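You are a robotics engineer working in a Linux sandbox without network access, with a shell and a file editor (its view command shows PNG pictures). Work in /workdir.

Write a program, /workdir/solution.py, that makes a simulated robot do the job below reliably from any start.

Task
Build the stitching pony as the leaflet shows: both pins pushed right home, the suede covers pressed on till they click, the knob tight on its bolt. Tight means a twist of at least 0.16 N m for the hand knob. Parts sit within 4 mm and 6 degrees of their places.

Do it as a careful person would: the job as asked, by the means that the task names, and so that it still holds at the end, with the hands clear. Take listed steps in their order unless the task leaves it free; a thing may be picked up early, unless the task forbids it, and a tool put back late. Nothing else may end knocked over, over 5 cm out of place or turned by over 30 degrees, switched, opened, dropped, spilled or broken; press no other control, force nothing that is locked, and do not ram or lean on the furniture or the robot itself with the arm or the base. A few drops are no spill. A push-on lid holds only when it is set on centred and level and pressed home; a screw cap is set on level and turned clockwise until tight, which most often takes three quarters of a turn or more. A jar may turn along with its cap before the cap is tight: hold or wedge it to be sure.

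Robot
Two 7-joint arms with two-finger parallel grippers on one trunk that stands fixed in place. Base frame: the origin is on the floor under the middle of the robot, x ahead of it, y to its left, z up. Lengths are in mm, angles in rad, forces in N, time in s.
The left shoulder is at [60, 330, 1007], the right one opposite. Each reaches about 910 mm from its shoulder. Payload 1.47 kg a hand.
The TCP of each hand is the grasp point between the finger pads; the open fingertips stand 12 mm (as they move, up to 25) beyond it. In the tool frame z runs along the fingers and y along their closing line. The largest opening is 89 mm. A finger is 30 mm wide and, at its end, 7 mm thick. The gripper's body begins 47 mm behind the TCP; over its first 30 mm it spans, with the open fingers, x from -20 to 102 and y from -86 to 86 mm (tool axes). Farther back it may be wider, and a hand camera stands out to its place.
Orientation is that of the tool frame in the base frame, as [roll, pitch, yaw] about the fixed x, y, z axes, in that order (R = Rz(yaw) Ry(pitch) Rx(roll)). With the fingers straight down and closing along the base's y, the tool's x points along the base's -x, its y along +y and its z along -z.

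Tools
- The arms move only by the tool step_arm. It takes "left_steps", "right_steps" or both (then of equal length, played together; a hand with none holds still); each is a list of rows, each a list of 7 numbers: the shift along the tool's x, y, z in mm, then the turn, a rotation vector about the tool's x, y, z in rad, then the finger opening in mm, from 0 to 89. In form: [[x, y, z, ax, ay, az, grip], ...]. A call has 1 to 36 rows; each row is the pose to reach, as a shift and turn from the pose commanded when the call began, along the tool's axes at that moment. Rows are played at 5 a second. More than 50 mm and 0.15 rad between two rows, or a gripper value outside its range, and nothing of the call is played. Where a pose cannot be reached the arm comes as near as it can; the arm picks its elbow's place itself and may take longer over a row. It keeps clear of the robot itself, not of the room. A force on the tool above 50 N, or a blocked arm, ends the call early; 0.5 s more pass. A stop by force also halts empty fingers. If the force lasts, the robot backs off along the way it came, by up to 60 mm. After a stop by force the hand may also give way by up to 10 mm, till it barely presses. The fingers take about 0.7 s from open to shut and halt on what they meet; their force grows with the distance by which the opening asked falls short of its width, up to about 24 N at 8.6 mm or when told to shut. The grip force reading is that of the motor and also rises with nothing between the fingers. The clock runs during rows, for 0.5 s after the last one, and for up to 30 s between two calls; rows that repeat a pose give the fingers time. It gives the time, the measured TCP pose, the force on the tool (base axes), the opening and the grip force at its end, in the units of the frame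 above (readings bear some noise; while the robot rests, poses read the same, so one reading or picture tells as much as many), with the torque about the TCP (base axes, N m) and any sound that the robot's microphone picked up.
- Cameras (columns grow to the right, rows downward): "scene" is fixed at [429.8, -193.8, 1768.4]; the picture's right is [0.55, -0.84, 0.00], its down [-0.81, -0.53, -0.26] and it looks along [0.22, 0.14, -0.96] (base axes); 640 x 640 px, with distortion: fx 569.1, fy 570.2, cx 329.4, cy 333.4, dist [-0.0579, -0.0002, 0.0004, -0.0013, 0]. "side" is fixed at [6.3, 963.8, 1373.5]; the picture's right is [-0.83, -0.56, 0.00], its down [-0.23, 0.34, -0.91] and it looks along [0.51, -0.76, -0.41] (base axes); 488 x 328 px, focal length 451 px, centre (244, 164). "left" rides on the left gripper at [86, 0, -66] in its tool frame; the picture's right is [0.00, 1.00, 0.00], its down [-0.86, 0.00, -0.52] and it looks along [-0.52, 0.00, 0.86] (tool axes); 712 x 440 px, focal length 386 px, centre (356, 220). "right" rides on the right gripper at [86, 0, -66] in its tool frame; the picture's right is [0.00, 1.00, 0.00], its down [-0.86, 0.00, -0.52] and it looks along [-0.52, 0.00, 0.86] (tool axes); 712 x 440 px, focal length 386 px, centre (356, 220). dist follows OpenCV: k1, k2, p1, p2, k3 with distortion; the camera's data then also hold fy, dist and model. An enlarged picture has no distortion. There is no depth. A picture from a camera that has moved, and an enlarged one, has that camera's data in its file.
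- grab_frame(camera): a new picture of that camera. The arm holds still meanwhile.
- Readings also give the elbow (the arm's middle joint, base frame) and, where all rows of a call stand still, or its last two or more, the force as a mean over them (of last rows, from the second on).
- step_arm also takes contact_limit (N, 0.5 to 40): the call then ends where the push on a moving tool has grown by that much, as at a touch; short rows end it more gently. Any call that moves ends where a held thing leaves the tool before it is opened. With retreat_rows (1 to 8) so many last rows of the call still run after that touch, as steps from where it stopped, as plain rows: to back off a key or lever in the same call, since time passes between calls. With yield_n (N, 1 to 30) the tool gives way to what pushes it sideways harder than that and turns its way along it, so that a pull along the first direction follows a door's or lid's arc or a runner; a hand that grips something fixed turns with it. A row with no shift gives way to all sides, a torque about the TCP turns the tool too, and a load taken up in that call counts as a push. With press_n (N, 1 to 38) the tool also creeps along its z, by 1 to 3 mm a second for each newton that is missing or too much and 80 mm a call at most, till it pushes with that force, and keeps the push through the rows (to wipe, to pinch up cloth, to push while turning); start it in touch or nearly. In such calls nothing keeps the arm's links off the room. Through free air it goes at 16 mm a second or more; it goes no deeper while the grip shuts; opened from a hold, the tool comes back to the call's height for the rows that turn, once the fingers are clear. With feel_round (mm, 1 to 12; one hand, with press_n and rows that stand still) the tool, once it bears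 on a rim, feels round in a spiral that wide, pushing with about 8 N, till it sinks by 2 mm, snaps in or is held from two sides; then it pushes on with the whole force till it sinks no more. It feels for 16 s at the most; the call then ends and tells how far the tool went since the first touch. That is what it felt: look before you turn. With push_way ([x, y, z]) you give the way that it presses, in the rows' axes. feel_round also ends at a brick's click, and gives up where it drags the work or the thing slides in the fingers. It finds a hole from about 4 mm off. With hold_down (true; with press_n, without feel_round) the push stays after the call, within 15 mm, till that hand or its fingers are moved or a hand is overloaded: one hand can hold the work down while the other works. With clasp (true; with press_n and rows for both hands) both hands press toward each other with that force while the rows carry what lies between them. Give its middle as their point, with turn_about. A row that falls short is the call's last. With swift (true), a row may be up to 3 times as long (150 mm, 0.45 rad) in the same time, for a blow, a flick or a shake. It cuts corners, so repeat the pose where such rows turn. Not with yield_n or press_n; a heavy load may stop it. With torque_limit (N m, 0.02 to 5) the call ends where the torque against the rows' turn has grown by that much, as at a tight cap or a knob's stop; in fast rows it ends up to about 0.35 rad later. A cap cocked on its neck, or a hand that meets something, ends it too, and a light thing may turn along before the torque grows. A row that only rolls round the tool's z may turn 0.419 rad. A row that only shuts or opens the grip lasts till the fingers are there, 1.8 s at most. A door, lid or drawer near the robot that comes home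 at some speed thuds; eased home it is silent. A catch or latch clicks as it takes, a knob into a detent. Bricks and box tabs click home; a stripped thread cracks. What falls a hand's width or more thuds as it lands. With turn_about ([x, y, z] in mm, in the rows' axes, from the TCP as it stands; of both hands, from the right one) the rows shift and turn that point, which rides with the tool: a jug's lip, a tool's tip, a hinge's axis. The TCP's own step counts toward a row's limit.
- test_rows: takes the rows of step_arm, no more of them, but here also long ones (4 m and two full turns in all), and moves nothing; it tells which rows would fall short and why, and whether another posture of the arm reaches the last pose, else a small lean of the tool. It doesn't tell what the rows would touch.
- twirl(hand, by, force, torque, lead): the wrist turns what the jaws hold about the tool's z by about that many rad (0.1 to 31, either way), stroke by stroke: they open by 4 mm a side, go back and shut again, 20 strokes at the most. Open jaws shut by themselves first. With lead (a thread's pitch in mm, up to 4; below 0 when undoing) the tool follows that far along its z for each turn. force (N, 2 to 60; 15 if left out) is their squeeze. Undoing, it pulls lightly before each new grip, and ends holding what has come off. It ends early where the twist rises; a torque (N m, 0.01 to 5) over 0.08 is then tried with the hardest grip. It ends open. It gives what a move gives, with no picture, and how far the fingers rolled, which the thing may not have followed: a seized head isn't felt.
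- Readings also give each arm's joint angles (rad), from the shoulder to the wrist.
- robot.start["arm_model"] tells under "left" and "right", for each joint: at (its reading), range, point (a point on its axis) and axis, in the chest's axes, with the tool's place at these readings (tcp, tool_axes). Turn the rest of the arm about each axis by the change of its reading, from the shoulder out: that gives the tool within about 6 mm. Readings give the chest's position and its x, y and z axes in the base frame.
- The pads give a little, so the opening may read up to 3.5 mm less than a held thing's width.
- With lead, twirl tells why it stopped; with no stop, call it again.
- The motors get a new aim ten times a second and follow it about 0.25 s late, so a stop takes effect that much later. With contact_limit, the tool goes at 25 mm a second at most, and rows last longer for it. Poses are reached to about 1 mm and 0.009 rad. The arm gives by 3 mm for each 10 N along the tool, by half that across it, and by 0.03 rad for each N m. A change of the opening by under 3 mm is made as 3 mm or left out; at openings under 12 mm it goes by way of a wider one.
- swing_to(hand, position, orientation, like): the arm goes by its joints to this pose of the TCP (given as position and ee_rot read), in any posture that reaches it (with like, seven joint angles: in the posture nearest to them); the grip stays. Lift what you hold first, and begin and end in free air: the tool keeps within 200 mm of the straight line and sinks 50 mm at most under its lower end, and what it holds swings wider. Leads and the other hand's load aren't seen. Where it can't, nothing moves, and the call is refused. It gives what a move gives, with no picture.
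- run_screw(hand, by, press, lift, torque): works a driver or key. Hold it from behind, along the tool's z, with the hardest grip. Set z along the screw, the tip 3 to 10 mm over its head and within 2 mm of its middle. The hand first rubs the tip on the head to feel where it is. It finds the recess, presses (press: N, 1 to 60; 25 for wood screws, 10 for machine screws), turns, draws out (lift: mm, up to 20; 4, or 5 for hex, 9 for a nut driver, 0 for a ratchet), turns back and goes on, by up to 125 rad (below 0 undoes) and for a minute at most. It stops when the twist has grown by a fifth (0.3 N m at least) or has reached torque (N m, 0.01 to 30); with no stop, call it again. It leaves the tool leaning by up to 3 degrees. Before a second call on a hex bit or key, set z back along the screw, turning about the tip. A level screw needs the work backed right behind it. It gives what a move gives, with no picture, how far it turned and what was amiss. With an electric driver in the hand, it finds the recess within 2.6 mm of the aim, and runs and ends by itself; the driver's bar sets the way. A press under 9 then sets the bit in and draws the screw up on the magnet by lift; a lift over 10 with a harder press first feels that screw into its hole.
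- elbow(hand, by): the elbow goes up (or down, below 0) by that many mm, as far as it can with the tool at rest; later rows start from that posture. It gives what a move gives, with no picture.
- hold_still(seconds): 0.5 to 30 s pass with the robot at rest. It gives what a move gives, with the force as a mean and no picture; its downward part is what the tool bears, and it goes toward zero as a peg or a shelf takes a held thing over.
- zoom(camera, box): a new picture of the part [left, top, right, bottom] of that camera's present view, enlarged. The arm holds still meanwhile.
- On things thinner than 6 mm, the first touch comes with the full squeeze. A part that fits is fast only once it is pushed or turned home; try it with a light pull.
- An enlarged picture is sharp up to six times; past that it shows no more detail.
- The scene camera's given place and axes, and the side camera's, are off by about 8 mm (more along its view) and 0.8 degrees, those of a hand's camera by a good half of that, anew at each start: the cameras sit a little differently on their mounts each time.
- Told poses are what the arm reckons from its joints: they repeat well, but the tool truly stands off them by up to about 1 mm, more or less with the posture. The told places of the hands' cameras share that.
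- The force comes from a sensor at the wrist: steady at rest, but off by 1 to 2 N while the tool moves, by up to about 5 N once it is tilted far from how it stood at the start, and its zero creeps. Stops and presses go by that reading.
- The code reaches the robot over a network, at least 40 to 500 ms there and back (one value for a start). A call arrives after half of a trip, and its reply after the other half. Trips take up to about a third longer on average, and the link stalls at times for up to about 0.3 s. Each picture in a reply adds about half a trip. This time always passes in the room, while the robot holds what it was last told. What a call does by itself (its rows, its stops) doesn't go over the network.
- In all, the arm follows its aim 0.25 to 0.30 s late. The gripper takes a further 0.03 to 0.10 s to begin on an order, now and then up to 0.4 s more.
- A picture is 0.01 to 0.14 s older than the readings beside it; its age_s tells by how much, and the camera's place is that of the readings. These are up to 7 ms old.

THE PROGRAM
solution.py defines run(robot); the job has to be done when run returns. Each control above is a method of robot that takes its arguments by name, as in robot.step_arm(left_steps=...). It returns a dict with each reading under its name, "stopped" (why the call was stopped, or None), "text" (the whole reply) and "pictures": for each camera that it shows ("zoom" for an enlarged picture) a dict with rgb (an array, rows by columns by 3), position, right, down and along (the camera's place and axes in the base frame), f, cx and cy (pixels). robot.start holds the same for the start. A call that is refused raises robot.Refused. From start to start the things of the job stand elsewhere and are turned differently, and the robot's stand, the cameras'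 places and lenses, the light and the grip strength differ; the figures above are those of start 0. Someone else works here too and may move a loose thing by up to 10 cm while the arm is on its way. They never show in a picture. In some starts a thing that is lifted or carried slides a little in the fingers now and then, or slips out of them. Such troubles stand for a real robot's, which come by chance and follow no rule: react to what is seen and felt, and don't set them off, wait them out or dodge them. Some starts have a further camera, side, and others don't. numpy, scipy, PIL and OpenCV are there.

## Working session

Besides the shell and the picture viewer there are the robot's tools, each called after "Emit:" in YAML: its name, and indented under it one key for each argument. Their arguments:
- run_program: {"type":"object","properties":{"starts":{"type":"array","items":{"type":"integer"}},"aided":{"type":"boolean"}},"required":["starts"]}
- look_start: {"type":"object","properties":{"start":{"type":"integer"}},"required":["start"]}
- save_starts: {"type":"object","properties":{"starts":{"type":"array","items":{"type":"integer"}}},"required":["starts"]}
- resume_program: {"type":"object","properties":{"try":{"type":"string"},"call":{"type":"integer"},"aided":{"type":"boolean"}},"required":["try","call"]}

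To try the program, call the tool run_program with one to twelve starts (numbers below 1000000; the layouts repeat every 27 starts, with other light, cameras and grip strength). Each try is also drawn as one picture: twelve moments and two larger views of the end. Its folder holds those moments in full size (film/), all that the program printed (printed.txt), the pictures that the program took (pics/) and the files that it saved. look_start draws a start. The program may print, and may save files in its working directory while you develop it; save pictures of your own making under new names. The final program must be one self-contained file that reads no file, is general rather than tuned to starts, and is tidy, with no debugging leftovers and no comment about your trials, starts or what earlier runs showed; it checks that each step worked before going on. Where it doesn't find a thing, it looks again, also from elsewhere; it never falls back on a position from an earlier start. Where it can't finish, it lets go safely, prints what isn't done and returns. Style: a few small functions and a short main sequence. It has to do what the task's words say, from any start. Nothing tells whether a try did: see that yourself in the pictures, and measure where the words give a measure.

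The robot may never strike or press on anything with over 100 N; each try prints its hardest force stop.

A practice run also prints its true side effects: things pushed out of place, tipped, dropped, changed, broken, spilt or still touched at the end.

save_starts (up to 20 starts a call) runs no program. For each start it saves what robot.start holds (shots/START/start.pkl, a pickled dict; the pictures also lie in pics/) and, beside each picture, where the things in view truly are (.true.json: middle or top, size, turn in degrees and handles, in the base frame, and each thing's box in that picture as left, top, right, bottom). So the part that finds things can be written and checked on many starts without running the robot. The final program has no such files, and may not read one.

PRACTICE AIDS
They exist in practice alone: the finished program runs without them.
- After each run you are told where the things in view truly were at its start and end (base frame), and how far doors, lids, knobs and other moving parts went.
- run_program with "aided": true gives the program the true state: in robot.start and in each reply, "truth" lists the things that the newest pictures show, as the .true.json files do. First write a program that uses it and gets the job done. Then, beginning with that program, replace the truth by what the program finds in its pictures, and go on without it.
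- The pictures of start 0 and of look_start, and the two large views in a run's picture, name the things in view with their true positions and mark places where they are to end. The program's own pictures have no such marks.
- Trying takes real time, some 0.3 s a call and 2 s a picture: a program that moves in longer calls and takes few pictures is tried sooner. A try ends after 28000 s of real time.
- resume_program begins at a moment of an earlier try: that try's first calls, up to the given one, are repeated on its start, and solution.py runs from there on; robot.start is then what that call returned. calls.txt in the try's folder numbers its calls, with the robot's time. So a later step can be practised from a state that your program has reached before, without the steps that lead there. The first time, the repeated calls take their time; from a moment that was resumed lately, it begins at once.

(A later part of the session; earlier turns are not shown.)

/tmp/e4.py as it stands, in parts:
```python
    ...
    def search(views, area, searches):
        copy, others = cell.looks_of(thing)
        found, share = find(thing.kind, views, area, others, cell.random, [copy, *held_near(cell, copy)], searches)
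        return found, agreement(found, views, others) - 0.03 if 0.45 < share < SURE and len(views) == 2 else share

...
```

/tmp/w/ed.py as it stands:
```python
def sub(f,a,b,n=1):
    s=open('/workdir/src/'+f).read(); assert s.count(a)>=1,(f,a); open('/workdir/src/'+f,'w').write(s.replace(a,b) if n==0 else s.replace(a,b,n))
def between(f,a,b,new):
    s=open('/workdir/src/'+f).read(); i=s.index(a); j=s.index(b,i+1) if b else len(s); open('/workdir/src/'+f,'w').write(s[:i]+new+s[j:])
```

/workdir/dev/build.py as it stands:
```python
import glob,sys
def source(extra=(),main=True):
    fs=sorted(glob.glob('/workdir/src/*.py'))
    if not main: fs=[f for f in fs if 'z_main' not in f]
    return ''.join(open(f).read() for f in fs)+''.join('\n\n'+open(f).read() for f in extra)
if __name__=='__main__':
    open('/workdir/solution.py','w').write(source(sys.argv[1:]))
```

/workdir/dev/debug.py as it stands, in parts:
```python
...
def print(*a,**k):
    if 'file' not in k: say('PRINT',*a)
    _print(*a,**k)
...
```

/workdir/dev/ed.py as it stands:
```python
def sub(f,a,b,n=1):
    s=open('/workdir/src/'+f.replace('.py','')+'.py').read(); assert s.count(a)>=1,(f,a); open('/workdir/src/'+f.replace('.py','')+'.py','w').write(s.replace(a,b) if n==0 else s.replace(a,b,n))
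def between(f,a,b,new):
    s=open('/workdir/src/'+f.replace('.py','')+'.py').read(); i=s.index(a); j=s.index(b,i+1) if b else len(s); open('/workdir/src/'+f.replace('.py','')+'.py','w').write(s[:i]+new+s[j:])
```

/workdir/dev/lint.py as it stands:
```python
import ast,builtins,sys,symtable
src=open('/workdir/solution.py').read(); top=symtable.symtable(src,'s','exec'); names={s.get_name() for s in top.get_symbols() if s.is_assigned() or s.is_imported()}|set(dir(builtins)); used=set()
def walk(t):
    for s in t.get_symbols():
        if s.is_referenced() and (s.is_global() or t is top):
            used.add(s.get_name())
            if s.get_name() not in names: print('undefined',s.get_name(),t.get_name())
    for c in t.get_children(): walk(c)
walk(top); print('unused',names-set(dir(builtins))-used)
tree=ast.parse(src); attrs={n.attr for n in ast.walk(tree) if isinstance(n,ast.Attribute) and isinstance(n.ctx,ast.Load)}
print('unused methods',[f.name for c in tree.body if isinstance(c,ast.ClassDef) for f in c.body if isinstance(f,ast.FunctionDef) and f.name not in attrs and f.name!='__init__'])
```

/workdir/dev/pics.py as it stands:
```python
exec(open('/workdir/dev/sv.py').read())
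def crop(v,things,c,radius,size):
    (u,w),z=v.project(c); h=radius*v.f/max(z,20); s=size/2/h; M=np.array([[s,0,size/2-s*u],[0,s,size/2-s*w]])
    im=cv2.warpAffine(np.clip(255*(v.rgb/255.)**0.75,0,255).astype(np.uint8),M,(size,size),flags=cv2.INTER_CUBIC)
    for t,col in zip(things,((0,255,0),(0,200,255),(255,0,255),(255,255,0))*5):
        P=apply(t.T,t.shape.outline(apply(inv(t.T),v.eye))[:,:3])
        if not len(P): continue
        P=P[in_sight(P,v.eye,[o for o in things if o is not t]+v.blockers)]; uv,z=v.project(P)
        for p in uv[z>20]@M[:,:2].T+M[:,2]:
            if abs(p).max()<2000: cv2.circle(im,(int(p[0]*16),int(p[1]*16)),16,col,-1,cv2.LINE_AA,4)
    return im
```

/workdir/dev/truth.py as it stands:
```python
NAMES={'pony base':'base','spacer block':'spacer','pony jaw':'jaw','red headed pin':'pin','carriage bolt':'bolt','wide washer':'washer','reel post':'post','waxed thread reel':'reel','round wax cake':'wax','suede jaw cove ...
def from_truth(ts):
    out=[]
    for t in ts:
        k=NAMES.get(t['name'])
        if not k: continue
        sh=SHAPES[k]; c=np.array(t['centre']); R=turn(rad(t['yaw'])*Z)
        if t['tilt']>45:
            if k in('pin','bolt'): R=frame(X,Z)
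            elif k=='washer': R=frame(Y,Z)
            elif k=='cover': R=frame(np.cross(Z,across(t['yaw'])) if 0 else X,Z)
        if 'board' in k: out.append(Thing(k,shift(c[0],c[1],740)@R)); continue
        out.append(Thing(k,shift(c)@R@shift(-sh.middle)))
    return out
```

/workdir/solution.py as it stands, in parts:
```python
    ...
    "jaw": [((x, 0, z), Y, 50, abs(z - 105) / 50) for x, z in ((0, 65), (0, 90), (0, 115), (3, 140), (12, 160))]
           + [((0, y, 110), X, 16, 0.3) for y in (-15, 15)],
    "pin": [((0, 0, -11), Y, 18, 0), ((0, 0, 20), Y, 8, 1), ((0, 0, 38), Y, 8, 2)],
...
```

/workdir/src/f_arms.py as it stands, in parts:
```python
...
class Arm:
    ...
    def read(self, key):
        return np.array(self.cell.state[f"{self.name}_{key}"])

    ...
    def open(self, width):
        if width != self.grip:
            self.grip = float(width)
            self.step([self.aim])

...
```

```bash
cd /workdir; cat src/k_fitting.py src/z_main.py
```

```text
# ---------------------------------------------------------------- fitting parts

PROBES = np.vstack([0 * Z, ring(1.3, 0, 5)[[0, 2, 4, 1, 3]], ring(2.5, 0, 7)[[3, 0, 4, 1, 5, 2, 6]]])
TWISTS = rad([0, 4, -4, 0, 8, -8, 12, -12, 17, -17, 22, -22, 0])
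ENOUGH = {"pin": 20, "cover": 10, "bolt": 6}  # how far a part that has gone in may still stand out, if not 5 mm
FIRM = 35
PITCH, TIGHT = 1.5, 0.28


def push(arm, tool, axis, force, pace=1.6):
    """Go along the axis through the tool pose until the push has grown by the force. A hand that gives way to it is sent back."""
    anchor = arm.other.aim
    if arm.line(shift((4 + 0.3 * force) * axis) @ tool, pace, contact_limit=force) and arm.other.span is not None:
        arm.other.line(anchor, 2)


def wiggle(arm, tool, axis):
    """Circle outward and back round the tool pose, so that a close fit that bears on its rim finds the hole."""
    shares = np.linspace(-1, 1, 72)
    spiral = 2.5 * (1 - np.abs(shares))[:, None] * np.c_[np.cos(28 * shares), np.sin(28 * shares), 0 * shares]
    arm.line(tool, 2)
    arm.play([shift(point) @ tool for point in apply(frame(axis, X), spiral)])


def click(arm, thing, tool, axis, reach):
    """Push on past the tool pose, bit by bit, until the part clicks or the push is firm. Gives whether it came to that."""
    for depth in range(6, reach, 3):
        if arm.line(shift(depth * axis) @ tool, 1.5) or thing.fast or -arm.read("force") @ axis > FIRM:
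            return True


def screw(arm, angle, pace, lead=PITCH, **options):
    """Roll the tool by the angle, following the thread. Gives how far it turned, and whether that was stopped."""
    start, angles = arm.aim, np.linspace(0, angle, int(abs(angle) / pace) + 2)[1:]
    stopped = arm.play([start @ turn(a * Z) @ shift(0, 0, lead * a / 2 / np.pi) for a in angles], **options)
    return rotvec(inv(start) @ arm.aim)[2], bool(stopped)


def start_thread(arm, idle):
    """Turn the knob under a light push. Gives whether a light pull then shows that the thread has taken it."""
    turned, _ = screw(arm, STROKE, 0.2, press_n=5)
    arm.line(arm.aim @ shift(0, 0, -13), 1.5)
    arm.load.fast = (arm.read("force") - idle) @ arm.T[:3, 2] > 3
    if arm.load.fast:
        arm.line(arm.aim @ shift(0, 0, 8), 2)
    else:
        screw(arm, -turned, 0.3)
    return arm.load.fast


def insert(arm, seat, aim):
    """Push the load into its seat; where it bears on a rim, measure again and try a little to the side."""
    thing, short, twists = arm.load, seat.depth, iter(TWISTS)
    enough, force = (ENOUGH.get(thing.kind, 5), 10 if thing.kind == "cover" else 6) if seat.host else (5, 6)
    for probe in PROBES[:2 if not seat.host else 6 if thing.kind == "cover" else None]:
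        see_load(arm, see_seat(arm, seat), seat)
        deep = short < seat.depth - 20
        twist = turn(next(twists) * seat.axis, seat.T[:3, 3]) if thing.kind == "bolt" and deep else np.eye(4)
        tool = shift(apply(frame(seat.axis, X), probe) / (1 + deep)) @ twist @ aim()
        leeway = enough - 3 if seat.host and thing.kind in ("pin", "bolt") else seat.spare
        if gap(apply(shift(-leeway * seat.axis) @ tool, hand_points(arm.width, 4)), arm.obstacles()).min() < -2:
            raise Trouble(f"the {thing.kind} sits askew in the hand")
        arm.line(shift(-(short + 4) * seat.axis) @ tool, 6)
        idle = arm.read("force")
        if deep and seat.steady:
            wiggle(arm, shift((2 - short) * seat.axis) @ tool, seat.axis)
        push(arm, tool, seat.axis, force)
        if seat.short(thing) < enough:
            see_load(arm, see_seat(arm, seat), seat)
        if seat.short(thing) < enough and not (seat.steady and thing.kind == "knob" and not start_thread(arm, idle)):
            return
        short = min((apply(seat.T, thing.shape.middle) - thing.middle) @ seat.axis, seat.depth + 1)
        arm.line(shift(-4 * seat.axis) @ arm.aim, 3)
    raise Trouble(f"the {thing.kind} doesn't go in")


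def put(plan, seat):
    """Carry the load to its seat and fit it there, while the other hand holds against a sideways push."""
    arm, thing = plan.arm, plan.arm.load
    spin = min(SYMMETRIES[thing.kind], key=lambda S: norm(rotvec(inv(seat.T @ S) @ plan.end @ arm.hold)))

    def aim():
        return seat.T @ spin @ inv(arm.hold)

    arm.go(*plan.target.path(aim())[::-1])
    arm.reserve(*plan.target.path(aim()))
    if seat.host:
        watch(arm, seat)
    see_load(arm, see_seat(arm, seat), seat)
    if seat.steady:
        steady(arm.other, seat.steady)
    else:
        arm.line(shift(-(seat.depth + STANDOFF) * seat.axis) @ aim(), 10)
    try:
        insert(arm, seat, aim)
        if seat.host and thing.kind == "cover":
            click(arm, thing, aim(), seat.axis, 22)
    except Trouble:
        if arm.load:
            arm.line(plan.target.path(aim())[-1], 5)
        raise
    withdraw(arm, thing, seat)


def withdraw(arm, thing, seat):
    """Take both hands off, and look where the part has come to rest."""
    for hand in (arm, arm.other):
        if hand.span is not None:
            let_go(hand)
    if seat.carrier:
        see_rest(arm.cell, thing, seat, see_seat(arm, seat))


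def pokes(thing, seat):
    """The poses of the shut hand, in the part's frame, at which the fingertips bear on the middle of the part's back."""
    axis, tools = seat.T[:3, :3].T @ seat.axis, []
    back = thing.shape.middle + axis * ((thing.shape.corners - thing.shape.middle) @ axis).min()
    for way, spin in itertools.product(np.vstack([Z, ring(0.35, 1, 8), ring(0.7, 1, 8)]), spins(12)):
        T = frame(axis, X + Y) @ frame(way, X) @ spin
        tips = apply(T, fingers(0).corners)
        tools.append(shift(back - tips[tips @ axis > (tips @ axis).max() - 0.4].mean(0)) @ T)
    return np.array(tools), np.zeros(len(tools)), 6 * (1 - np.array(tools)[:, :3, 2] @ axis)


def press(cell, thing, seat):
    """Push a part right home with the fingertips."""
    stations = [seat.station(arm, thing, pokes(thing, seat)) for arm in seat.arms]
    if not (plan := cheapest([(station, station) for station in stations])):
        raise Trouble(f"no hand can press on the {thing.kind}")
    arm, hover, poke, short = plan.arm, plan.start @ shift(0, 0, -HOVER), inv(seat.T) @ plan.start, seat.short(thing)
    arm.other.park()
    arm.open(0)
    arm.go(hover, plan.start)
    arm.reserve(hover, plan.start)
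    if seat.steady:
        steady(arm.other, seat.steady)
    see_seat(arm, seat)
    tool = seat.T @ poke
    before = shift(-(STANDOFF + max(short, 0)) * seat.axis) @ tool
    arm.line(before, 15)
    push(arm, tool, seat.axis, 10, 1)
    firm = thing.kind == "cover" and click(arm, thing, tool, seat.axis, 34)
    thing.T = shift((arm.T - tool)[:3, 3]) @ seat.T
    arm.line(before, 5)
    arm.line(hover, 15)
    arm.reserve()
    withdraw(arm, thing, seat)
    thing.fast = thing.fast or bool(firm) and seat.short(thing) < 3.5


def twist_tight(arm):
    """Turn the held knob stroke by stroke, slowly once it is snug, until the wrist feels the twist."""
    snug, idle = False, arm.read("moment")
    for _ in range(30):
        turned = 0
        while turned < STROKE - 0.03:
            angle, stopped = screw(arm, 0.08, 0.045) if snug else screw(arm, STROKE - turned, 0.3, torque_limit=0.15)
            turned, snug, twist = turned + angle, snug or stopped, (idle - arm.read("moment")) @ arm.T[:3, 2]
            if twist > TIGHT:
                return
        arm.open(opening(arm.span))
        screw(arm, -turned, 0.4, 0)
        snug, idle = twist > 0.1, arm.read("moment")
        arm.open(0)
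        if abs(arm.width - arm.span) > 5:
            raise Trouble("the hand lost its hold on the knob")
    raise Trouble("the knob doesn't get tight")


def tighten(cell, knob, seat):
    """Screw the knob tight while the other hand holds the bolt's head."""
    (arm,), spin = seat.arms, inv(seat.T) @ knob.T
    knob.T = seat.T @ frame(Z, spin[:3, 0], spin[2, 3] * Z)
    steady(arm.other, seat.steady)
    station = seat.station(arm, knob, T=knob.T)
    if not (plan := cheapest([(station, station)])):
        raise Trouble("no hand can get at the knob")
    grasp = grip(plan, knob)
    try:
        twist_tight(arm)
    finally:
        knob.T = arm.T @ inv(grasp)
    withdraw(arm, knob, seat)


# ---------------------------------------------------------------- the job

ORDER = ("spacer", "jaw", "jaw", "pin", "pin", "cover", "cover", "bolt", "washer", "knob", "wax", "post", "reel")


def stage_load(arm, lift):
    """Put the load on a free spot that this hold can serve, letting go so high above it."""
    thing, choice, seats = arm.load, (inv(arm.hold)[None], np.array([arm.span]), np.zeros(1)), {}
    for seat in stages(arm.cell, thing):
        seat.place = shift(0, 0, lift) @ seat.place
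        seats[station := seat.station(arm, thing, choice)] = seat
        station.prices += seat.price / 2
    if seats and (plan := cheapest([(station, station) for station in seats])):
        put(plan, seats[plan.target])


def set_down(arm):
    """Put the load on a free spot, or failing that right below."""
    for lift in (0, 6, 14):
        with contextlib.suppress(Trouble):
            if arm.load:
                stage_load(arm, lift)
    if arm.load:
        if "reach" in (arm.line(shift(0, 0, TABLE - arm.T[2, 3]) @ arm.aim, 4, contact_limit=5) or ""):
            raise Trouble(f"there is no place to put the {arm.load.kind} down")
        let_go(arm)


def clear_hands(cell):
    """Let go of everything safely and park the arms."""
    for arm in sorted(cell.arms, key=lambda arm: bool(arm.load)):
        arm.reserve()
        if arm.span is not None and (not arm.load or arm.load.fast):
            let_go(arm)
        elif not arm.parked:
            arm.back_off()
        if arm.load:
            set_down(arm)
        with contextlib.suppress(Trouble):
            arm.park()
    cell.park()


def fetch(cell, thing, seats):
    """Move a part to one of the seats; failing that, to a stage for a new grasp, or else make room round it. Gives the seat."""
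    other = burden(cell, thing) or hindrance(cell, thing, seats)
    found = not other and plan_move(cell, thing, seats)
    if not found and (other := other or neighbour(cell, thing)):
        locate(cell, thing := other)
        found = plan_move(cell, thing, [])
    if not found:
        raise Trouble(f"no hand can get at the {thing.kind}")
    pick(found[0], thing)
    put(*found)
    return found[1]


def lay_base(cell):
    """Turn the base so that each hand can work on one of its ends. Gives whether it lies so."""
    locate(cell, cell.base)
    seats = base_seats(cell)
    if base_price(cell, cell.base.T) < seats[0].price + 1.5:
        cell.base.place = np.eye(4)
        return True
    fetch(cell, cell.base, seats)


def is_home(thing, seat):
    if thing.kind == "knob":
        return seat.short(thing) < -5
    return thing.fast if thing.kind == "cover" else seat.short(thing) < (7 if thing.kind in ("bolt", "washer") else 3.5)


def install(cell, kind):
    """Work on the next loose part of this kind. Gives whether it is built."""
    thing, seats = next_part(cell, kind)
    cell.snapping = thing if kind == "cover" else None
    if not see_sunk(cell, thing, seats):
        locate(cell, thing)
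        see_sunk(cell, thing, seats)
    seat = min(seats, key=lambda seat: seat.short(thing))
    if not thing.fast and (kind == "knob" or not is_home(thing, seat) and seat.short(thing) > ENOUGH.get(kind, 0)):
        if (seat := fetch(cell, thing, seats)) not in seats:
            return False
    if kind == "knob":
        tighten(cell, thing, seat)
    elif kind in ENOUGH and not thing.fast and (kind == "cover" or seat.short(thing) > 1.5) and seat.short(thing) < ENOUGH[kind] + 3:
        press(cell, thing, seat)
    if not is_home(thing, seat):
        raise Trouble(f"the {kind} isn't home")
    if kind != "knob":
        thing.T = cell.base.T @ seat.place
    cell.add(thing, seat.place)
    return True


def build(cell, kind):
    """Work toward one more part of this kind, on a base that lies well. Gives whether it is built."""
    return (cell.built("base") or lay_base(cell)) and install(cell, kind)


def recover(cell, seen):
    """Clear the hands, and look again for what has got out of sight and for the base."""
    clear_hands(cell)
    if cell.built(*RESTS):
        locate(cell, cell.base)
    elif cell.built("base"):
        cell.base.place = None
    for thing in seen:
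        if not thing.sure:
            with contextlib.suppress(Trouble):
                locate(cell, thing)


def persist(cell, step, *arguments):
    """Repeat a step until it tells that it is done, and start afresh after each trouble."""
    troubled = False
    for _ in range(14):
        try:
            if troubled:
                recover(cell, seen)
            troubled, seen = False, cell.known()
            if step(cell, *arguments):
                return
        except Trouble as trouble:
            print(f"Starting this step afresh: {trouble}")
            troubled = True
    raise Trouble("it failed too often")


def run(robot):
    cell = Cell(robot)
    try:
        persist(cell, survey)
        for kind in ORDER:
            persist(cell, build, kind)
        print("The pony is built.")
    except Trouble as trouble:
        print(f"Stopped, as {trouble}. Not done:", ", ".join(ORDER[len(cell.built(*RESTS)):]))
    with contextlib.suppress(Trouble):
        clear_hands(cell)
```

```bash
cd /workdir; cat dev/debug.py; ls runs | tail -30; cat dev/lg.sh; cat dev/rec.py
```

```text
import os,sys,time,pickle,traceback
exec(open('/workdir/dev/truth.py').read())
np.set_printoptions(precision=1,suppress=True,linewidth=200)
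class D: n=0; cell=None; depth=0; truth=[]; pics=0
LOG=open('log.txt','w')
def say(*a):
    print(f"[{D.n} {D.cell.state['clock']:.0f}s c{time.process_time():.0f}]"+' '*D.depth,*a,file=LOG,flush=True)
_print=print
def print(*a,**k):
    if 'file' not in k: say('PRINT',*a)
    _print(*a,**k)
REC=open('rec.pkl','wb')
def rec(**k): pickle.dump(dict(k,n=D.n),REC); REC.flush()
def slim(cell): return {k:v for k,v in cell.state.items() if k.startswith(('left_','right_','clock'))}
def wrap(name,owner=None):
    def deco(f):
        old=getattr(owner,name) if owner else globals()[name]
        def new(*a,**k): return f(old,*a,**k)
        setattr(owner,name,new) if owner else globals().__setitem__(name,new)
    return deco
@wrap('call',Cell)
def _(old,cell,c,**k):
    D.n+=1; D.cell=cell; before={a.name:(a.joints,a.aim) for a in cell.arms}; t0=cell.state['clock']
    try: r=old(cell,c,**k)
    except Trouble as e: say('REFUSED',str(e)[:150]); rec(what='refused',control=c,args=k,before=before,text=str(e)); raise
    if r.get('pictures'): D.pics+=1; rec(what='picture',k=D.pics,cam=k['camera'],pic={a:b for a,b in list(r['pictures'].values())[0].items() if a!='rgb'},state=slim(cell))
    else: rec(what='move',control=c,args=k,before=before,state=slim(cell),dt=cell.state['clock']-t0,stopped=r['stopped'])
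    if r.get('truth'): D.truth=r['truth']
    extra=' | '.join(l for l in r['text'].split('\n') if l and not l.startswith(('left_','right_','clock','chest','right joints','left joints','taken','truth')))
    if extra and (c=='step_arm' or c=='swing_to' and r['stopped']): say('  >',extra.split('; the commanded')[0].replace('the force on the tool changed by as much as was asked','CONTACT')[:260])
    return r
def terr(t):
    c=[np.array(x['centre']) for x in D.truth if NAMES.get(x['name'])==t.kind]
    return f" true{t.middle-min(c,key=lambda p:norm(p-t.middle))}" if c else ''
def shot(views,things,tag,but=()):
    ims=[]
    for v in views[:4]:
        im=np.clip(255*(v.levels[0]/255.)**0.75,0,255).astype(np.uint8); im=cv2.resize(im,None,fx=1.5,fy=1.5,interpolation=cv2.INTER_CUBIC)
        for t,col in zip(things,((0,255,0),(0,200,255),(255,0,255),(255,255,0))*5):
            P=apply(t.T,t.shape.outline(apply(inv(t.T),v.eye))[:,:3])
            if not len(P): continue
            P=P[in_sight(P,v.eye,[o for o in D.cell.known(t,*but)+v.blockers])]; uv,z=v.project(P)
            for u in (uv[(z>20)&v.covers(uv)]+.5)*1.5-.5: cv2.circle(im,(int(u[0]*16),int(u[1]*16)),16,col,-1,cv2.LINE_AA,4)
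        ims.append(im if im.shape[0]<=660 else cv2.resize(im,(im.shape[1]*660//im.shape[0],660),interpolation=cv2.INTER_AREA))
    if ims: cv2.imwrite(f'd{D.n:04d}_{tag}.jpg',np.hstack([np.pad(i,((0,660-i.shape[0]),(0,0),(0,0))) for i in ims])[...,::-1],[1,85])
@wrap('__init__',View)
def _(old,v,*a,**k): old(v,*a,**k); v.k=D.pics
def pack(t): return (t.kind,t.T,t.place,t.sure,t.fast)
def dump(what,views,t,**k):
    c=D.cell; rec(what=what,views=[(v.k,v.lens.T,v.lens.kind) for v in views],things=[pack(x) for x in c.things],thing=pack(t),index=c.things.index(t) if t in c.things else None,truth=D.truth,arms=[(a.T,a.hold,a.span,a.load and c.things.index(a.load)) for a in c.arms],**k)
def delta(t,T0): return f"d{t.middle-apply(T0,t.shape.middle)} r{np.degrees(rotvec(t.T@inv(T0)))}"
def share(t,views): c,o=D.cell.looks_of(t); m=confirmed(c,views,o); return f"share {m.mean():.2f}/{len(m)}"
@wrap('find')
def _(old,kind,views,*a,**k):
    t,s=old(kind,views,*a,**k); dump('find',views,t,area=a[0],share=s); say('find',kind,t.middle,'up',t.T[2,:3].round(2).tolist(),f'{s:.2f}',len(views),'views'+terr(t))
    if D.depth and len(views)<=4: shot(views,[t],'find_'+kind.replace(' ','_'),[x for x in D.cell.things if x not in a[1]])
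    return t,s
@wrap('recheck')
def _(old,cell,t,views,*a):
    T0=t.T; dump('recheck',views,t,weight=a[0],poses=a[1:])
    try: old(cell,t,views,*a)
    finally: say('recheck',t.kind,delta(t,T0),share(t,views),len(views),'views'+terr(t)); (shot(views,[t],'re_'+t.kind.replace(' ','_')) if t.place is None else 0)
@wrap('see_load')
def _(old,arm,views,seat=None):
    t=arm.load; T0=t.T; dump('load',views,t,arm=arm.name); old(arm,views,seat); R=arm.T[:3,:3]
    say('load',t.kind,'tool d',(t.middle-apply(T0,t.shape.middle))@R,'r',np.degrees(rotvec(t.T@inv(T0)))@R,share(t,views),len(views),'views'+terr(t))
    shot(views,[t]+[x for x in D.cell.built('base',*RESTS) if norm(x.middle-t.middle)<300],'load_'+t.kind)
@wrap('push')
def _(old,arm,tool,axis,force,pace=1.6):
    r=old(arm,tool,axis,force,pace); e=arm.T[:3,3]-tool[:3,3]
    say(f'push {force} short {-e@axis:.1f} side',e-axis*(e@axis),'F',arm.read('force'),'w',arm.read('width')); return r
@wrap('click')
def _(old,arm,t,tool,axis,reach):
    r=old(arm,t,tool,axis,reach); say('click',r,t.fast,'short %.1f'%((tool-arm.T)[:3,3]@axis),'F',arm.read('force')); return r
@wrap('start_thread')
def _(old,arm,idle):
    r=old(arm,idle); say('thread',r,'idle',idle,'F',arm.read('force')); return r
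@wrap('screw')
def _(old,arm,angle,*a,**k):
    r=old(arm,angle,*a,**k); say(f"screw {angle:.2f} -> {r[0]:.2f} Mz {arm.read('moment')@arm.T[:3,2]:.3f} F",arm.read('force')@arm.T[:3,:3],'w',arm.read('width'),'at',arm.T[:3,3],'q7',arm.joints[6].round(2),'elbow',arm.read('elbow')); return r
@wrap('grip')
def _(old,plan,t):
    say('grip',t.kind,plan.arm.name,f'price {plan.price:.1f} w {plan.width}','z',plan.start[:3,2].round(2).tolist(),'->',plan.end[:3,2].round(2).tolist(),'local',(inv(t.T)@plan.start)[:3,3])
    try: return old(plan,t)
    finally: say(' width',plan.arm.read('width'),'F',plan.arm.read('force'))
@wrap('withdraw')
def _(old,arm,t,seat):
    old(arm,t,seat); say(f'rest {t.kind} short {seat.short(t):.1f} fast {t.fast}')
@wrap('swing',Arm)
def _(old,arm,goal):
    t=arm.cell.state['clock']; old(arm,goal); e=np.abs(arm.joints-goal).max()
    d=norm(arm.chain.forward(arm.joints)[1]-arm.chain.forward(goal)[1],axis=1).max()
    if d>60: say(f'swing {arm.name} ended {e:.1f} rad, {d:.0f} mm off')
def nest(name):
    @wrap(name)
    def _(old,*a,**k):
        say(name.upper(),*[x.kind if isinstance(x,(Thing,Seat)) else x for x in a if isinstance(x,(Thing,Seat,str))],*[f'STAGE {x.T[:3,3]} up{x.T[2,:3]}' for x in a if isinstance(x,Seat) and x.carrier is not D.cell.base]); D.depth+=1
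        try: return old(*a,**k)
        finally: D.depth-=1
for name in ('locate','put','steady','press','tighten','set_down','clear_hands','install','lay_base'): nest(name)
def keep(cell):
    T=cell.things
    pickle.dump(dict(n=D.n,things=[(t.kind,t.T,t.place,t.sure,t.fast) for t in T],arms=[(a.lens.T,a.lens.grey,a.grip,a.mount,a.aim) for a in cell.arms],scene=(cell.scene.lens.T,cell.scene.lens.grey),start=D.start,state={k:v for k,v in cell.state.items() if k!='pictures'}),open(f'ck{D.n}.pkl','wb'))
    say('checkpoint',D.n)
def restore(robot,path):
    d=pickle.load(open(path,'rb')); now=dict(robot.start); robot.start.update(d['start']); D.start=d['start']; cell=D.cell=Cell(robot); D.n=d['n']; cell.state.update(d['state']); cell.state.update(now)
    for k,T,p,s,f in d['things']: t=Thing(k,T); t.place,t.sure,t.fast=p,s,f; cell.things.append(t)
    cell.base=cell.things[0]; cell.front=table_front(cell)[0]; [cell.add(t,t.place) for t in cell.built(*RESTS)[:1]]; cell.scene.lens.T,cell.scene.lens.grey=d['scene']
    for a,x in zip(cell.arms,d['arms']): a.lens.T,a.lens.grey,a.grip,a.mount,a.aim=x; a.T=a.reading()
    return cell
@wrap('clear_hands')
def _(old,cell):
    D.troubles=getattr(D,'troubles',0)+1
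    if D.troubles>getattr(D,'most',14) or cell.state['clock']>3000: raise SystemExit('dev stop')
    old(cell)
@wrap('persist')
def _(old,cell,step,*a):
    if getattr(D,'resumed',0) and (step is survey or a and not cell.loose(*a)): return
    if getattr(D,'stop',None) in a: raise Trouble('dev stop')
    old(cell,step,*a); keep(cell)
@wrap('run')
def _(old,robot):
    global Cell
    if RESUME:
        cell=restore(robot,RESUME); rec(what='start',start=D.start); D.resumed=1; Cell=lambda r:cell
    else:
        rec(what='start',start={k:v for k,v in robot.start.items() if k!='truth'}); D.start={k:v for k,v in robot.start.items() if k!='truth'}; D.cell=type('C',(),dict(state=robot.start))
    try: old(robot)
    except SystemExit: _print('DEV STOP')
    except Exception: say(traceback.format_exc()); _print('CRASH',traceback.format_exc()[-300:])
    import resource; _print('cpu',round(time.process_time()),'MB',resource.getrusage(0).ru_maxrss//1024)
RESUME=None
041_start116
041_start144
041_start172
041_start200
041_start228
041_start256
041_start29
041_start34
041_start57
041_start86
042_start112
042_start141
042_start176
042_start204
042_start232
042_start260
042_start288
042_start316
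042_start54
042_start82
043_start328
043_start357
043_start393
043_start421
043_start449
043_start461
043_start491
043_start522
043_start551
043_start580
#!/bin/bash
# lg.sh RUN from_call to_call
awk -v a=$2 -v b=$3 '{n=substr($1,2)+0; if(n>=a&&n<=b)print}' /workdir/runs/$1/log.txt | grep -v "CONTACT" | sed 's/ c[0-9]*\]/]/; s/ views//; s/  */ /g' | cut -c1-${4:-180}
exec(open('/workdir/dev/pics.py').read())
def records(run):
    out=[]
    with open(f'/workdir/runs/{run}/rec.pkl','rb') as f:
        while 1:
            try: out.append(pickle.load(f))
            except EOFError: return out
class Run:
    def __init__(s,run):
        s.run=run; s.recs=records(run); s.start=s.recs[0]['start']; s.cell=Cell(types.SimpleNamespace(start=s.start))
        s.pics={r['k']:r for r in s.recs if r['what']=='picture'}
        s.files=sorted([f for f in glob.glob(f'/workdir/runs/{run}/pics/*.png') if '/000_' not in f],key=lambda f:int(f.split('/')[-1].split('_')[0]))[-len(s.pics):] if s.pics else []
        cks=sorted(glob.glob(f'/workdir/runs/{run}/ck*.pkl'))
        s.ck=pickle.load(open(cks[0],'rb')) if cks else None
    def view(s,k,T,kind='lens'):
        r=s.pics[k]; c=s.cell; c.state.update(r['state'])
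        for a in c.arms: a.T=a.reading()
        p=dict(r['pic'],rgb=cv2.imread(s.files[k-1])[...,::-1]); L=lens(); L.T,L.kind=T,kind
        if r['cam']=='scene': v=View(p,L,c.left.body()+c.right.body()); L.grey=s.ck and s.ck['scene'][1]
        else:
            a=getattr(c,r['cam']); v=View(p,L); a.T=v.told@inv(a.mount); v.blockers=a.body()[2:]+a.other.body(); L.grey=s.ck and s.ck['arms'][a is c.right][1]
        v.rgb,v.cam=p['rgb'],r['cam']; return v
    def world(s,things,arms=()):
        c=s.cell; c.things=[]
        for k,T,p,su,f in things:
            if k=='clutter': continue
            t=Thing(k,T); t.place,t.sure,t.fast=p,su,f; c.things.append(t)
        c.base=c.loose('base')[0] if c.loose('base') else c.built('base')[0]
        for t in c.built(*RESTS)[:1]: c.add(t,t.place)
        for a,(T,hold,span,load) in zip(c.arms,arms): a.T,a.hold,a.span,a.load=T,hold,span,c.things[load] if load is not None else None
    def event(s,r):
        views=[s.view(*v) for v in r['views']]; s.world(r['things'],r['arms'])
        return s.cell,views,s.cell.things[r['index']] if r['index'] is not None else Thing(*r['thing'][:2])
```

```bash
cd /workdir; cat > /tmp/jw.py <<'E'
import re,glob
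for f in sorted(glob.glob('runs/04[0-3]_*/log.txt')):
    L=open(f).read().split('\n'); out=[]
    for i,l in enumerate(L):
        m=re.search(r'grip jaw (\w+) price ([\d.]+) w ([\d.]+)',l)
        if m:
            pushes=0; stage=False; tr=''
            for k in L[i+1:]:
                if 'grip ' in k or 'INSTALL' in k: break
                pushes+= 'push ' in k
                if 'STAGE' in k: stage=True
                if 'PRINT' in k: tr='!'
            out.append(f"w{float(m[3]):.0f}{'s' if stage else ''}:{pushes}{tr}")
    print(f.split('/')[1],' '.join(out))
E
python3 /tmp/jw.py
```

```text
040_start0 w50:1 w50:4
040_start1 w50:9 w50:3
040_start14 w50:1 w50:1
040_start15 w50:1 w50:3
040_start16 w50:1 w50:8
040_start17 w50:1 w50:1
040_start18 w16:0! w50:1 w50s:3 w16:3
040_start19 w50s:26! w50:1 w50:1
040_start4 w50s:8 w50:3 w50:3
040_start6 w50:0! w50:4 w50:7
041_start116 w50:3 w50:3
041_start144 w50:3 w50:1
041_start172 w50:3 w16:11
041_start200 w50:1 w16:3
041_start228 w50:1 w50:1
041_start256 w50s:1 w50:1 w50:1
041_start29 w50:3 w50:3
041_start34 w50:3 w50:1
041_start57 w16:3 w16:1
041_start86 w50:3 w50:1
042_start112 w50s:3 w50:3 w50s:0!
042_start141 
042_start176 w50:1 w50:1
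042_start204 w50:1 w50:1
042_start232 w50:0! w50:1 w50:3
042_start260 w50:1 w50:3
042_start288 w16:3 w50:1
042_start316 w50:3 w50:3
042_start54 w50:1 w50:3
042_start82 w50:3 w50:1
043_start328 w50:10 w50:3
043_start357 w50:1 w50:3
043_start393 w50:1 w16:1
043_start421 w50:0! w50:1 w50:4
043_start449 w16:1 w16s:14! w50:3
043_start461 w50:6 w50:3
043_start491 w50:1 w50:1
043_start522 w50:1 w50s:1 w50:1
043_start551 w50:1 w16:1
043_start580 w50s:1 w50:1 w50:4
```

```bash
cd /workdir; python3 - <<'E'
exec(open('dev/ed.py').read())
sub('g_grasps',"[((0, y, 110), X, 16, 0.3) for y in (-15, 15)]","[((0, y, 110), X, 16, 1) for y in (-15, 15)]")
E
python3 dev/build.py && python3 dev/lint.py; python3 dev/build.py dev/debug.py; python3 -c "import ast;ast.parse(open('solution.py').read())"; rm -rf dev/old/src_044; cp -r src dev/old/src_044
```

```text
unused {'across', 'run'}
unused methods []
```

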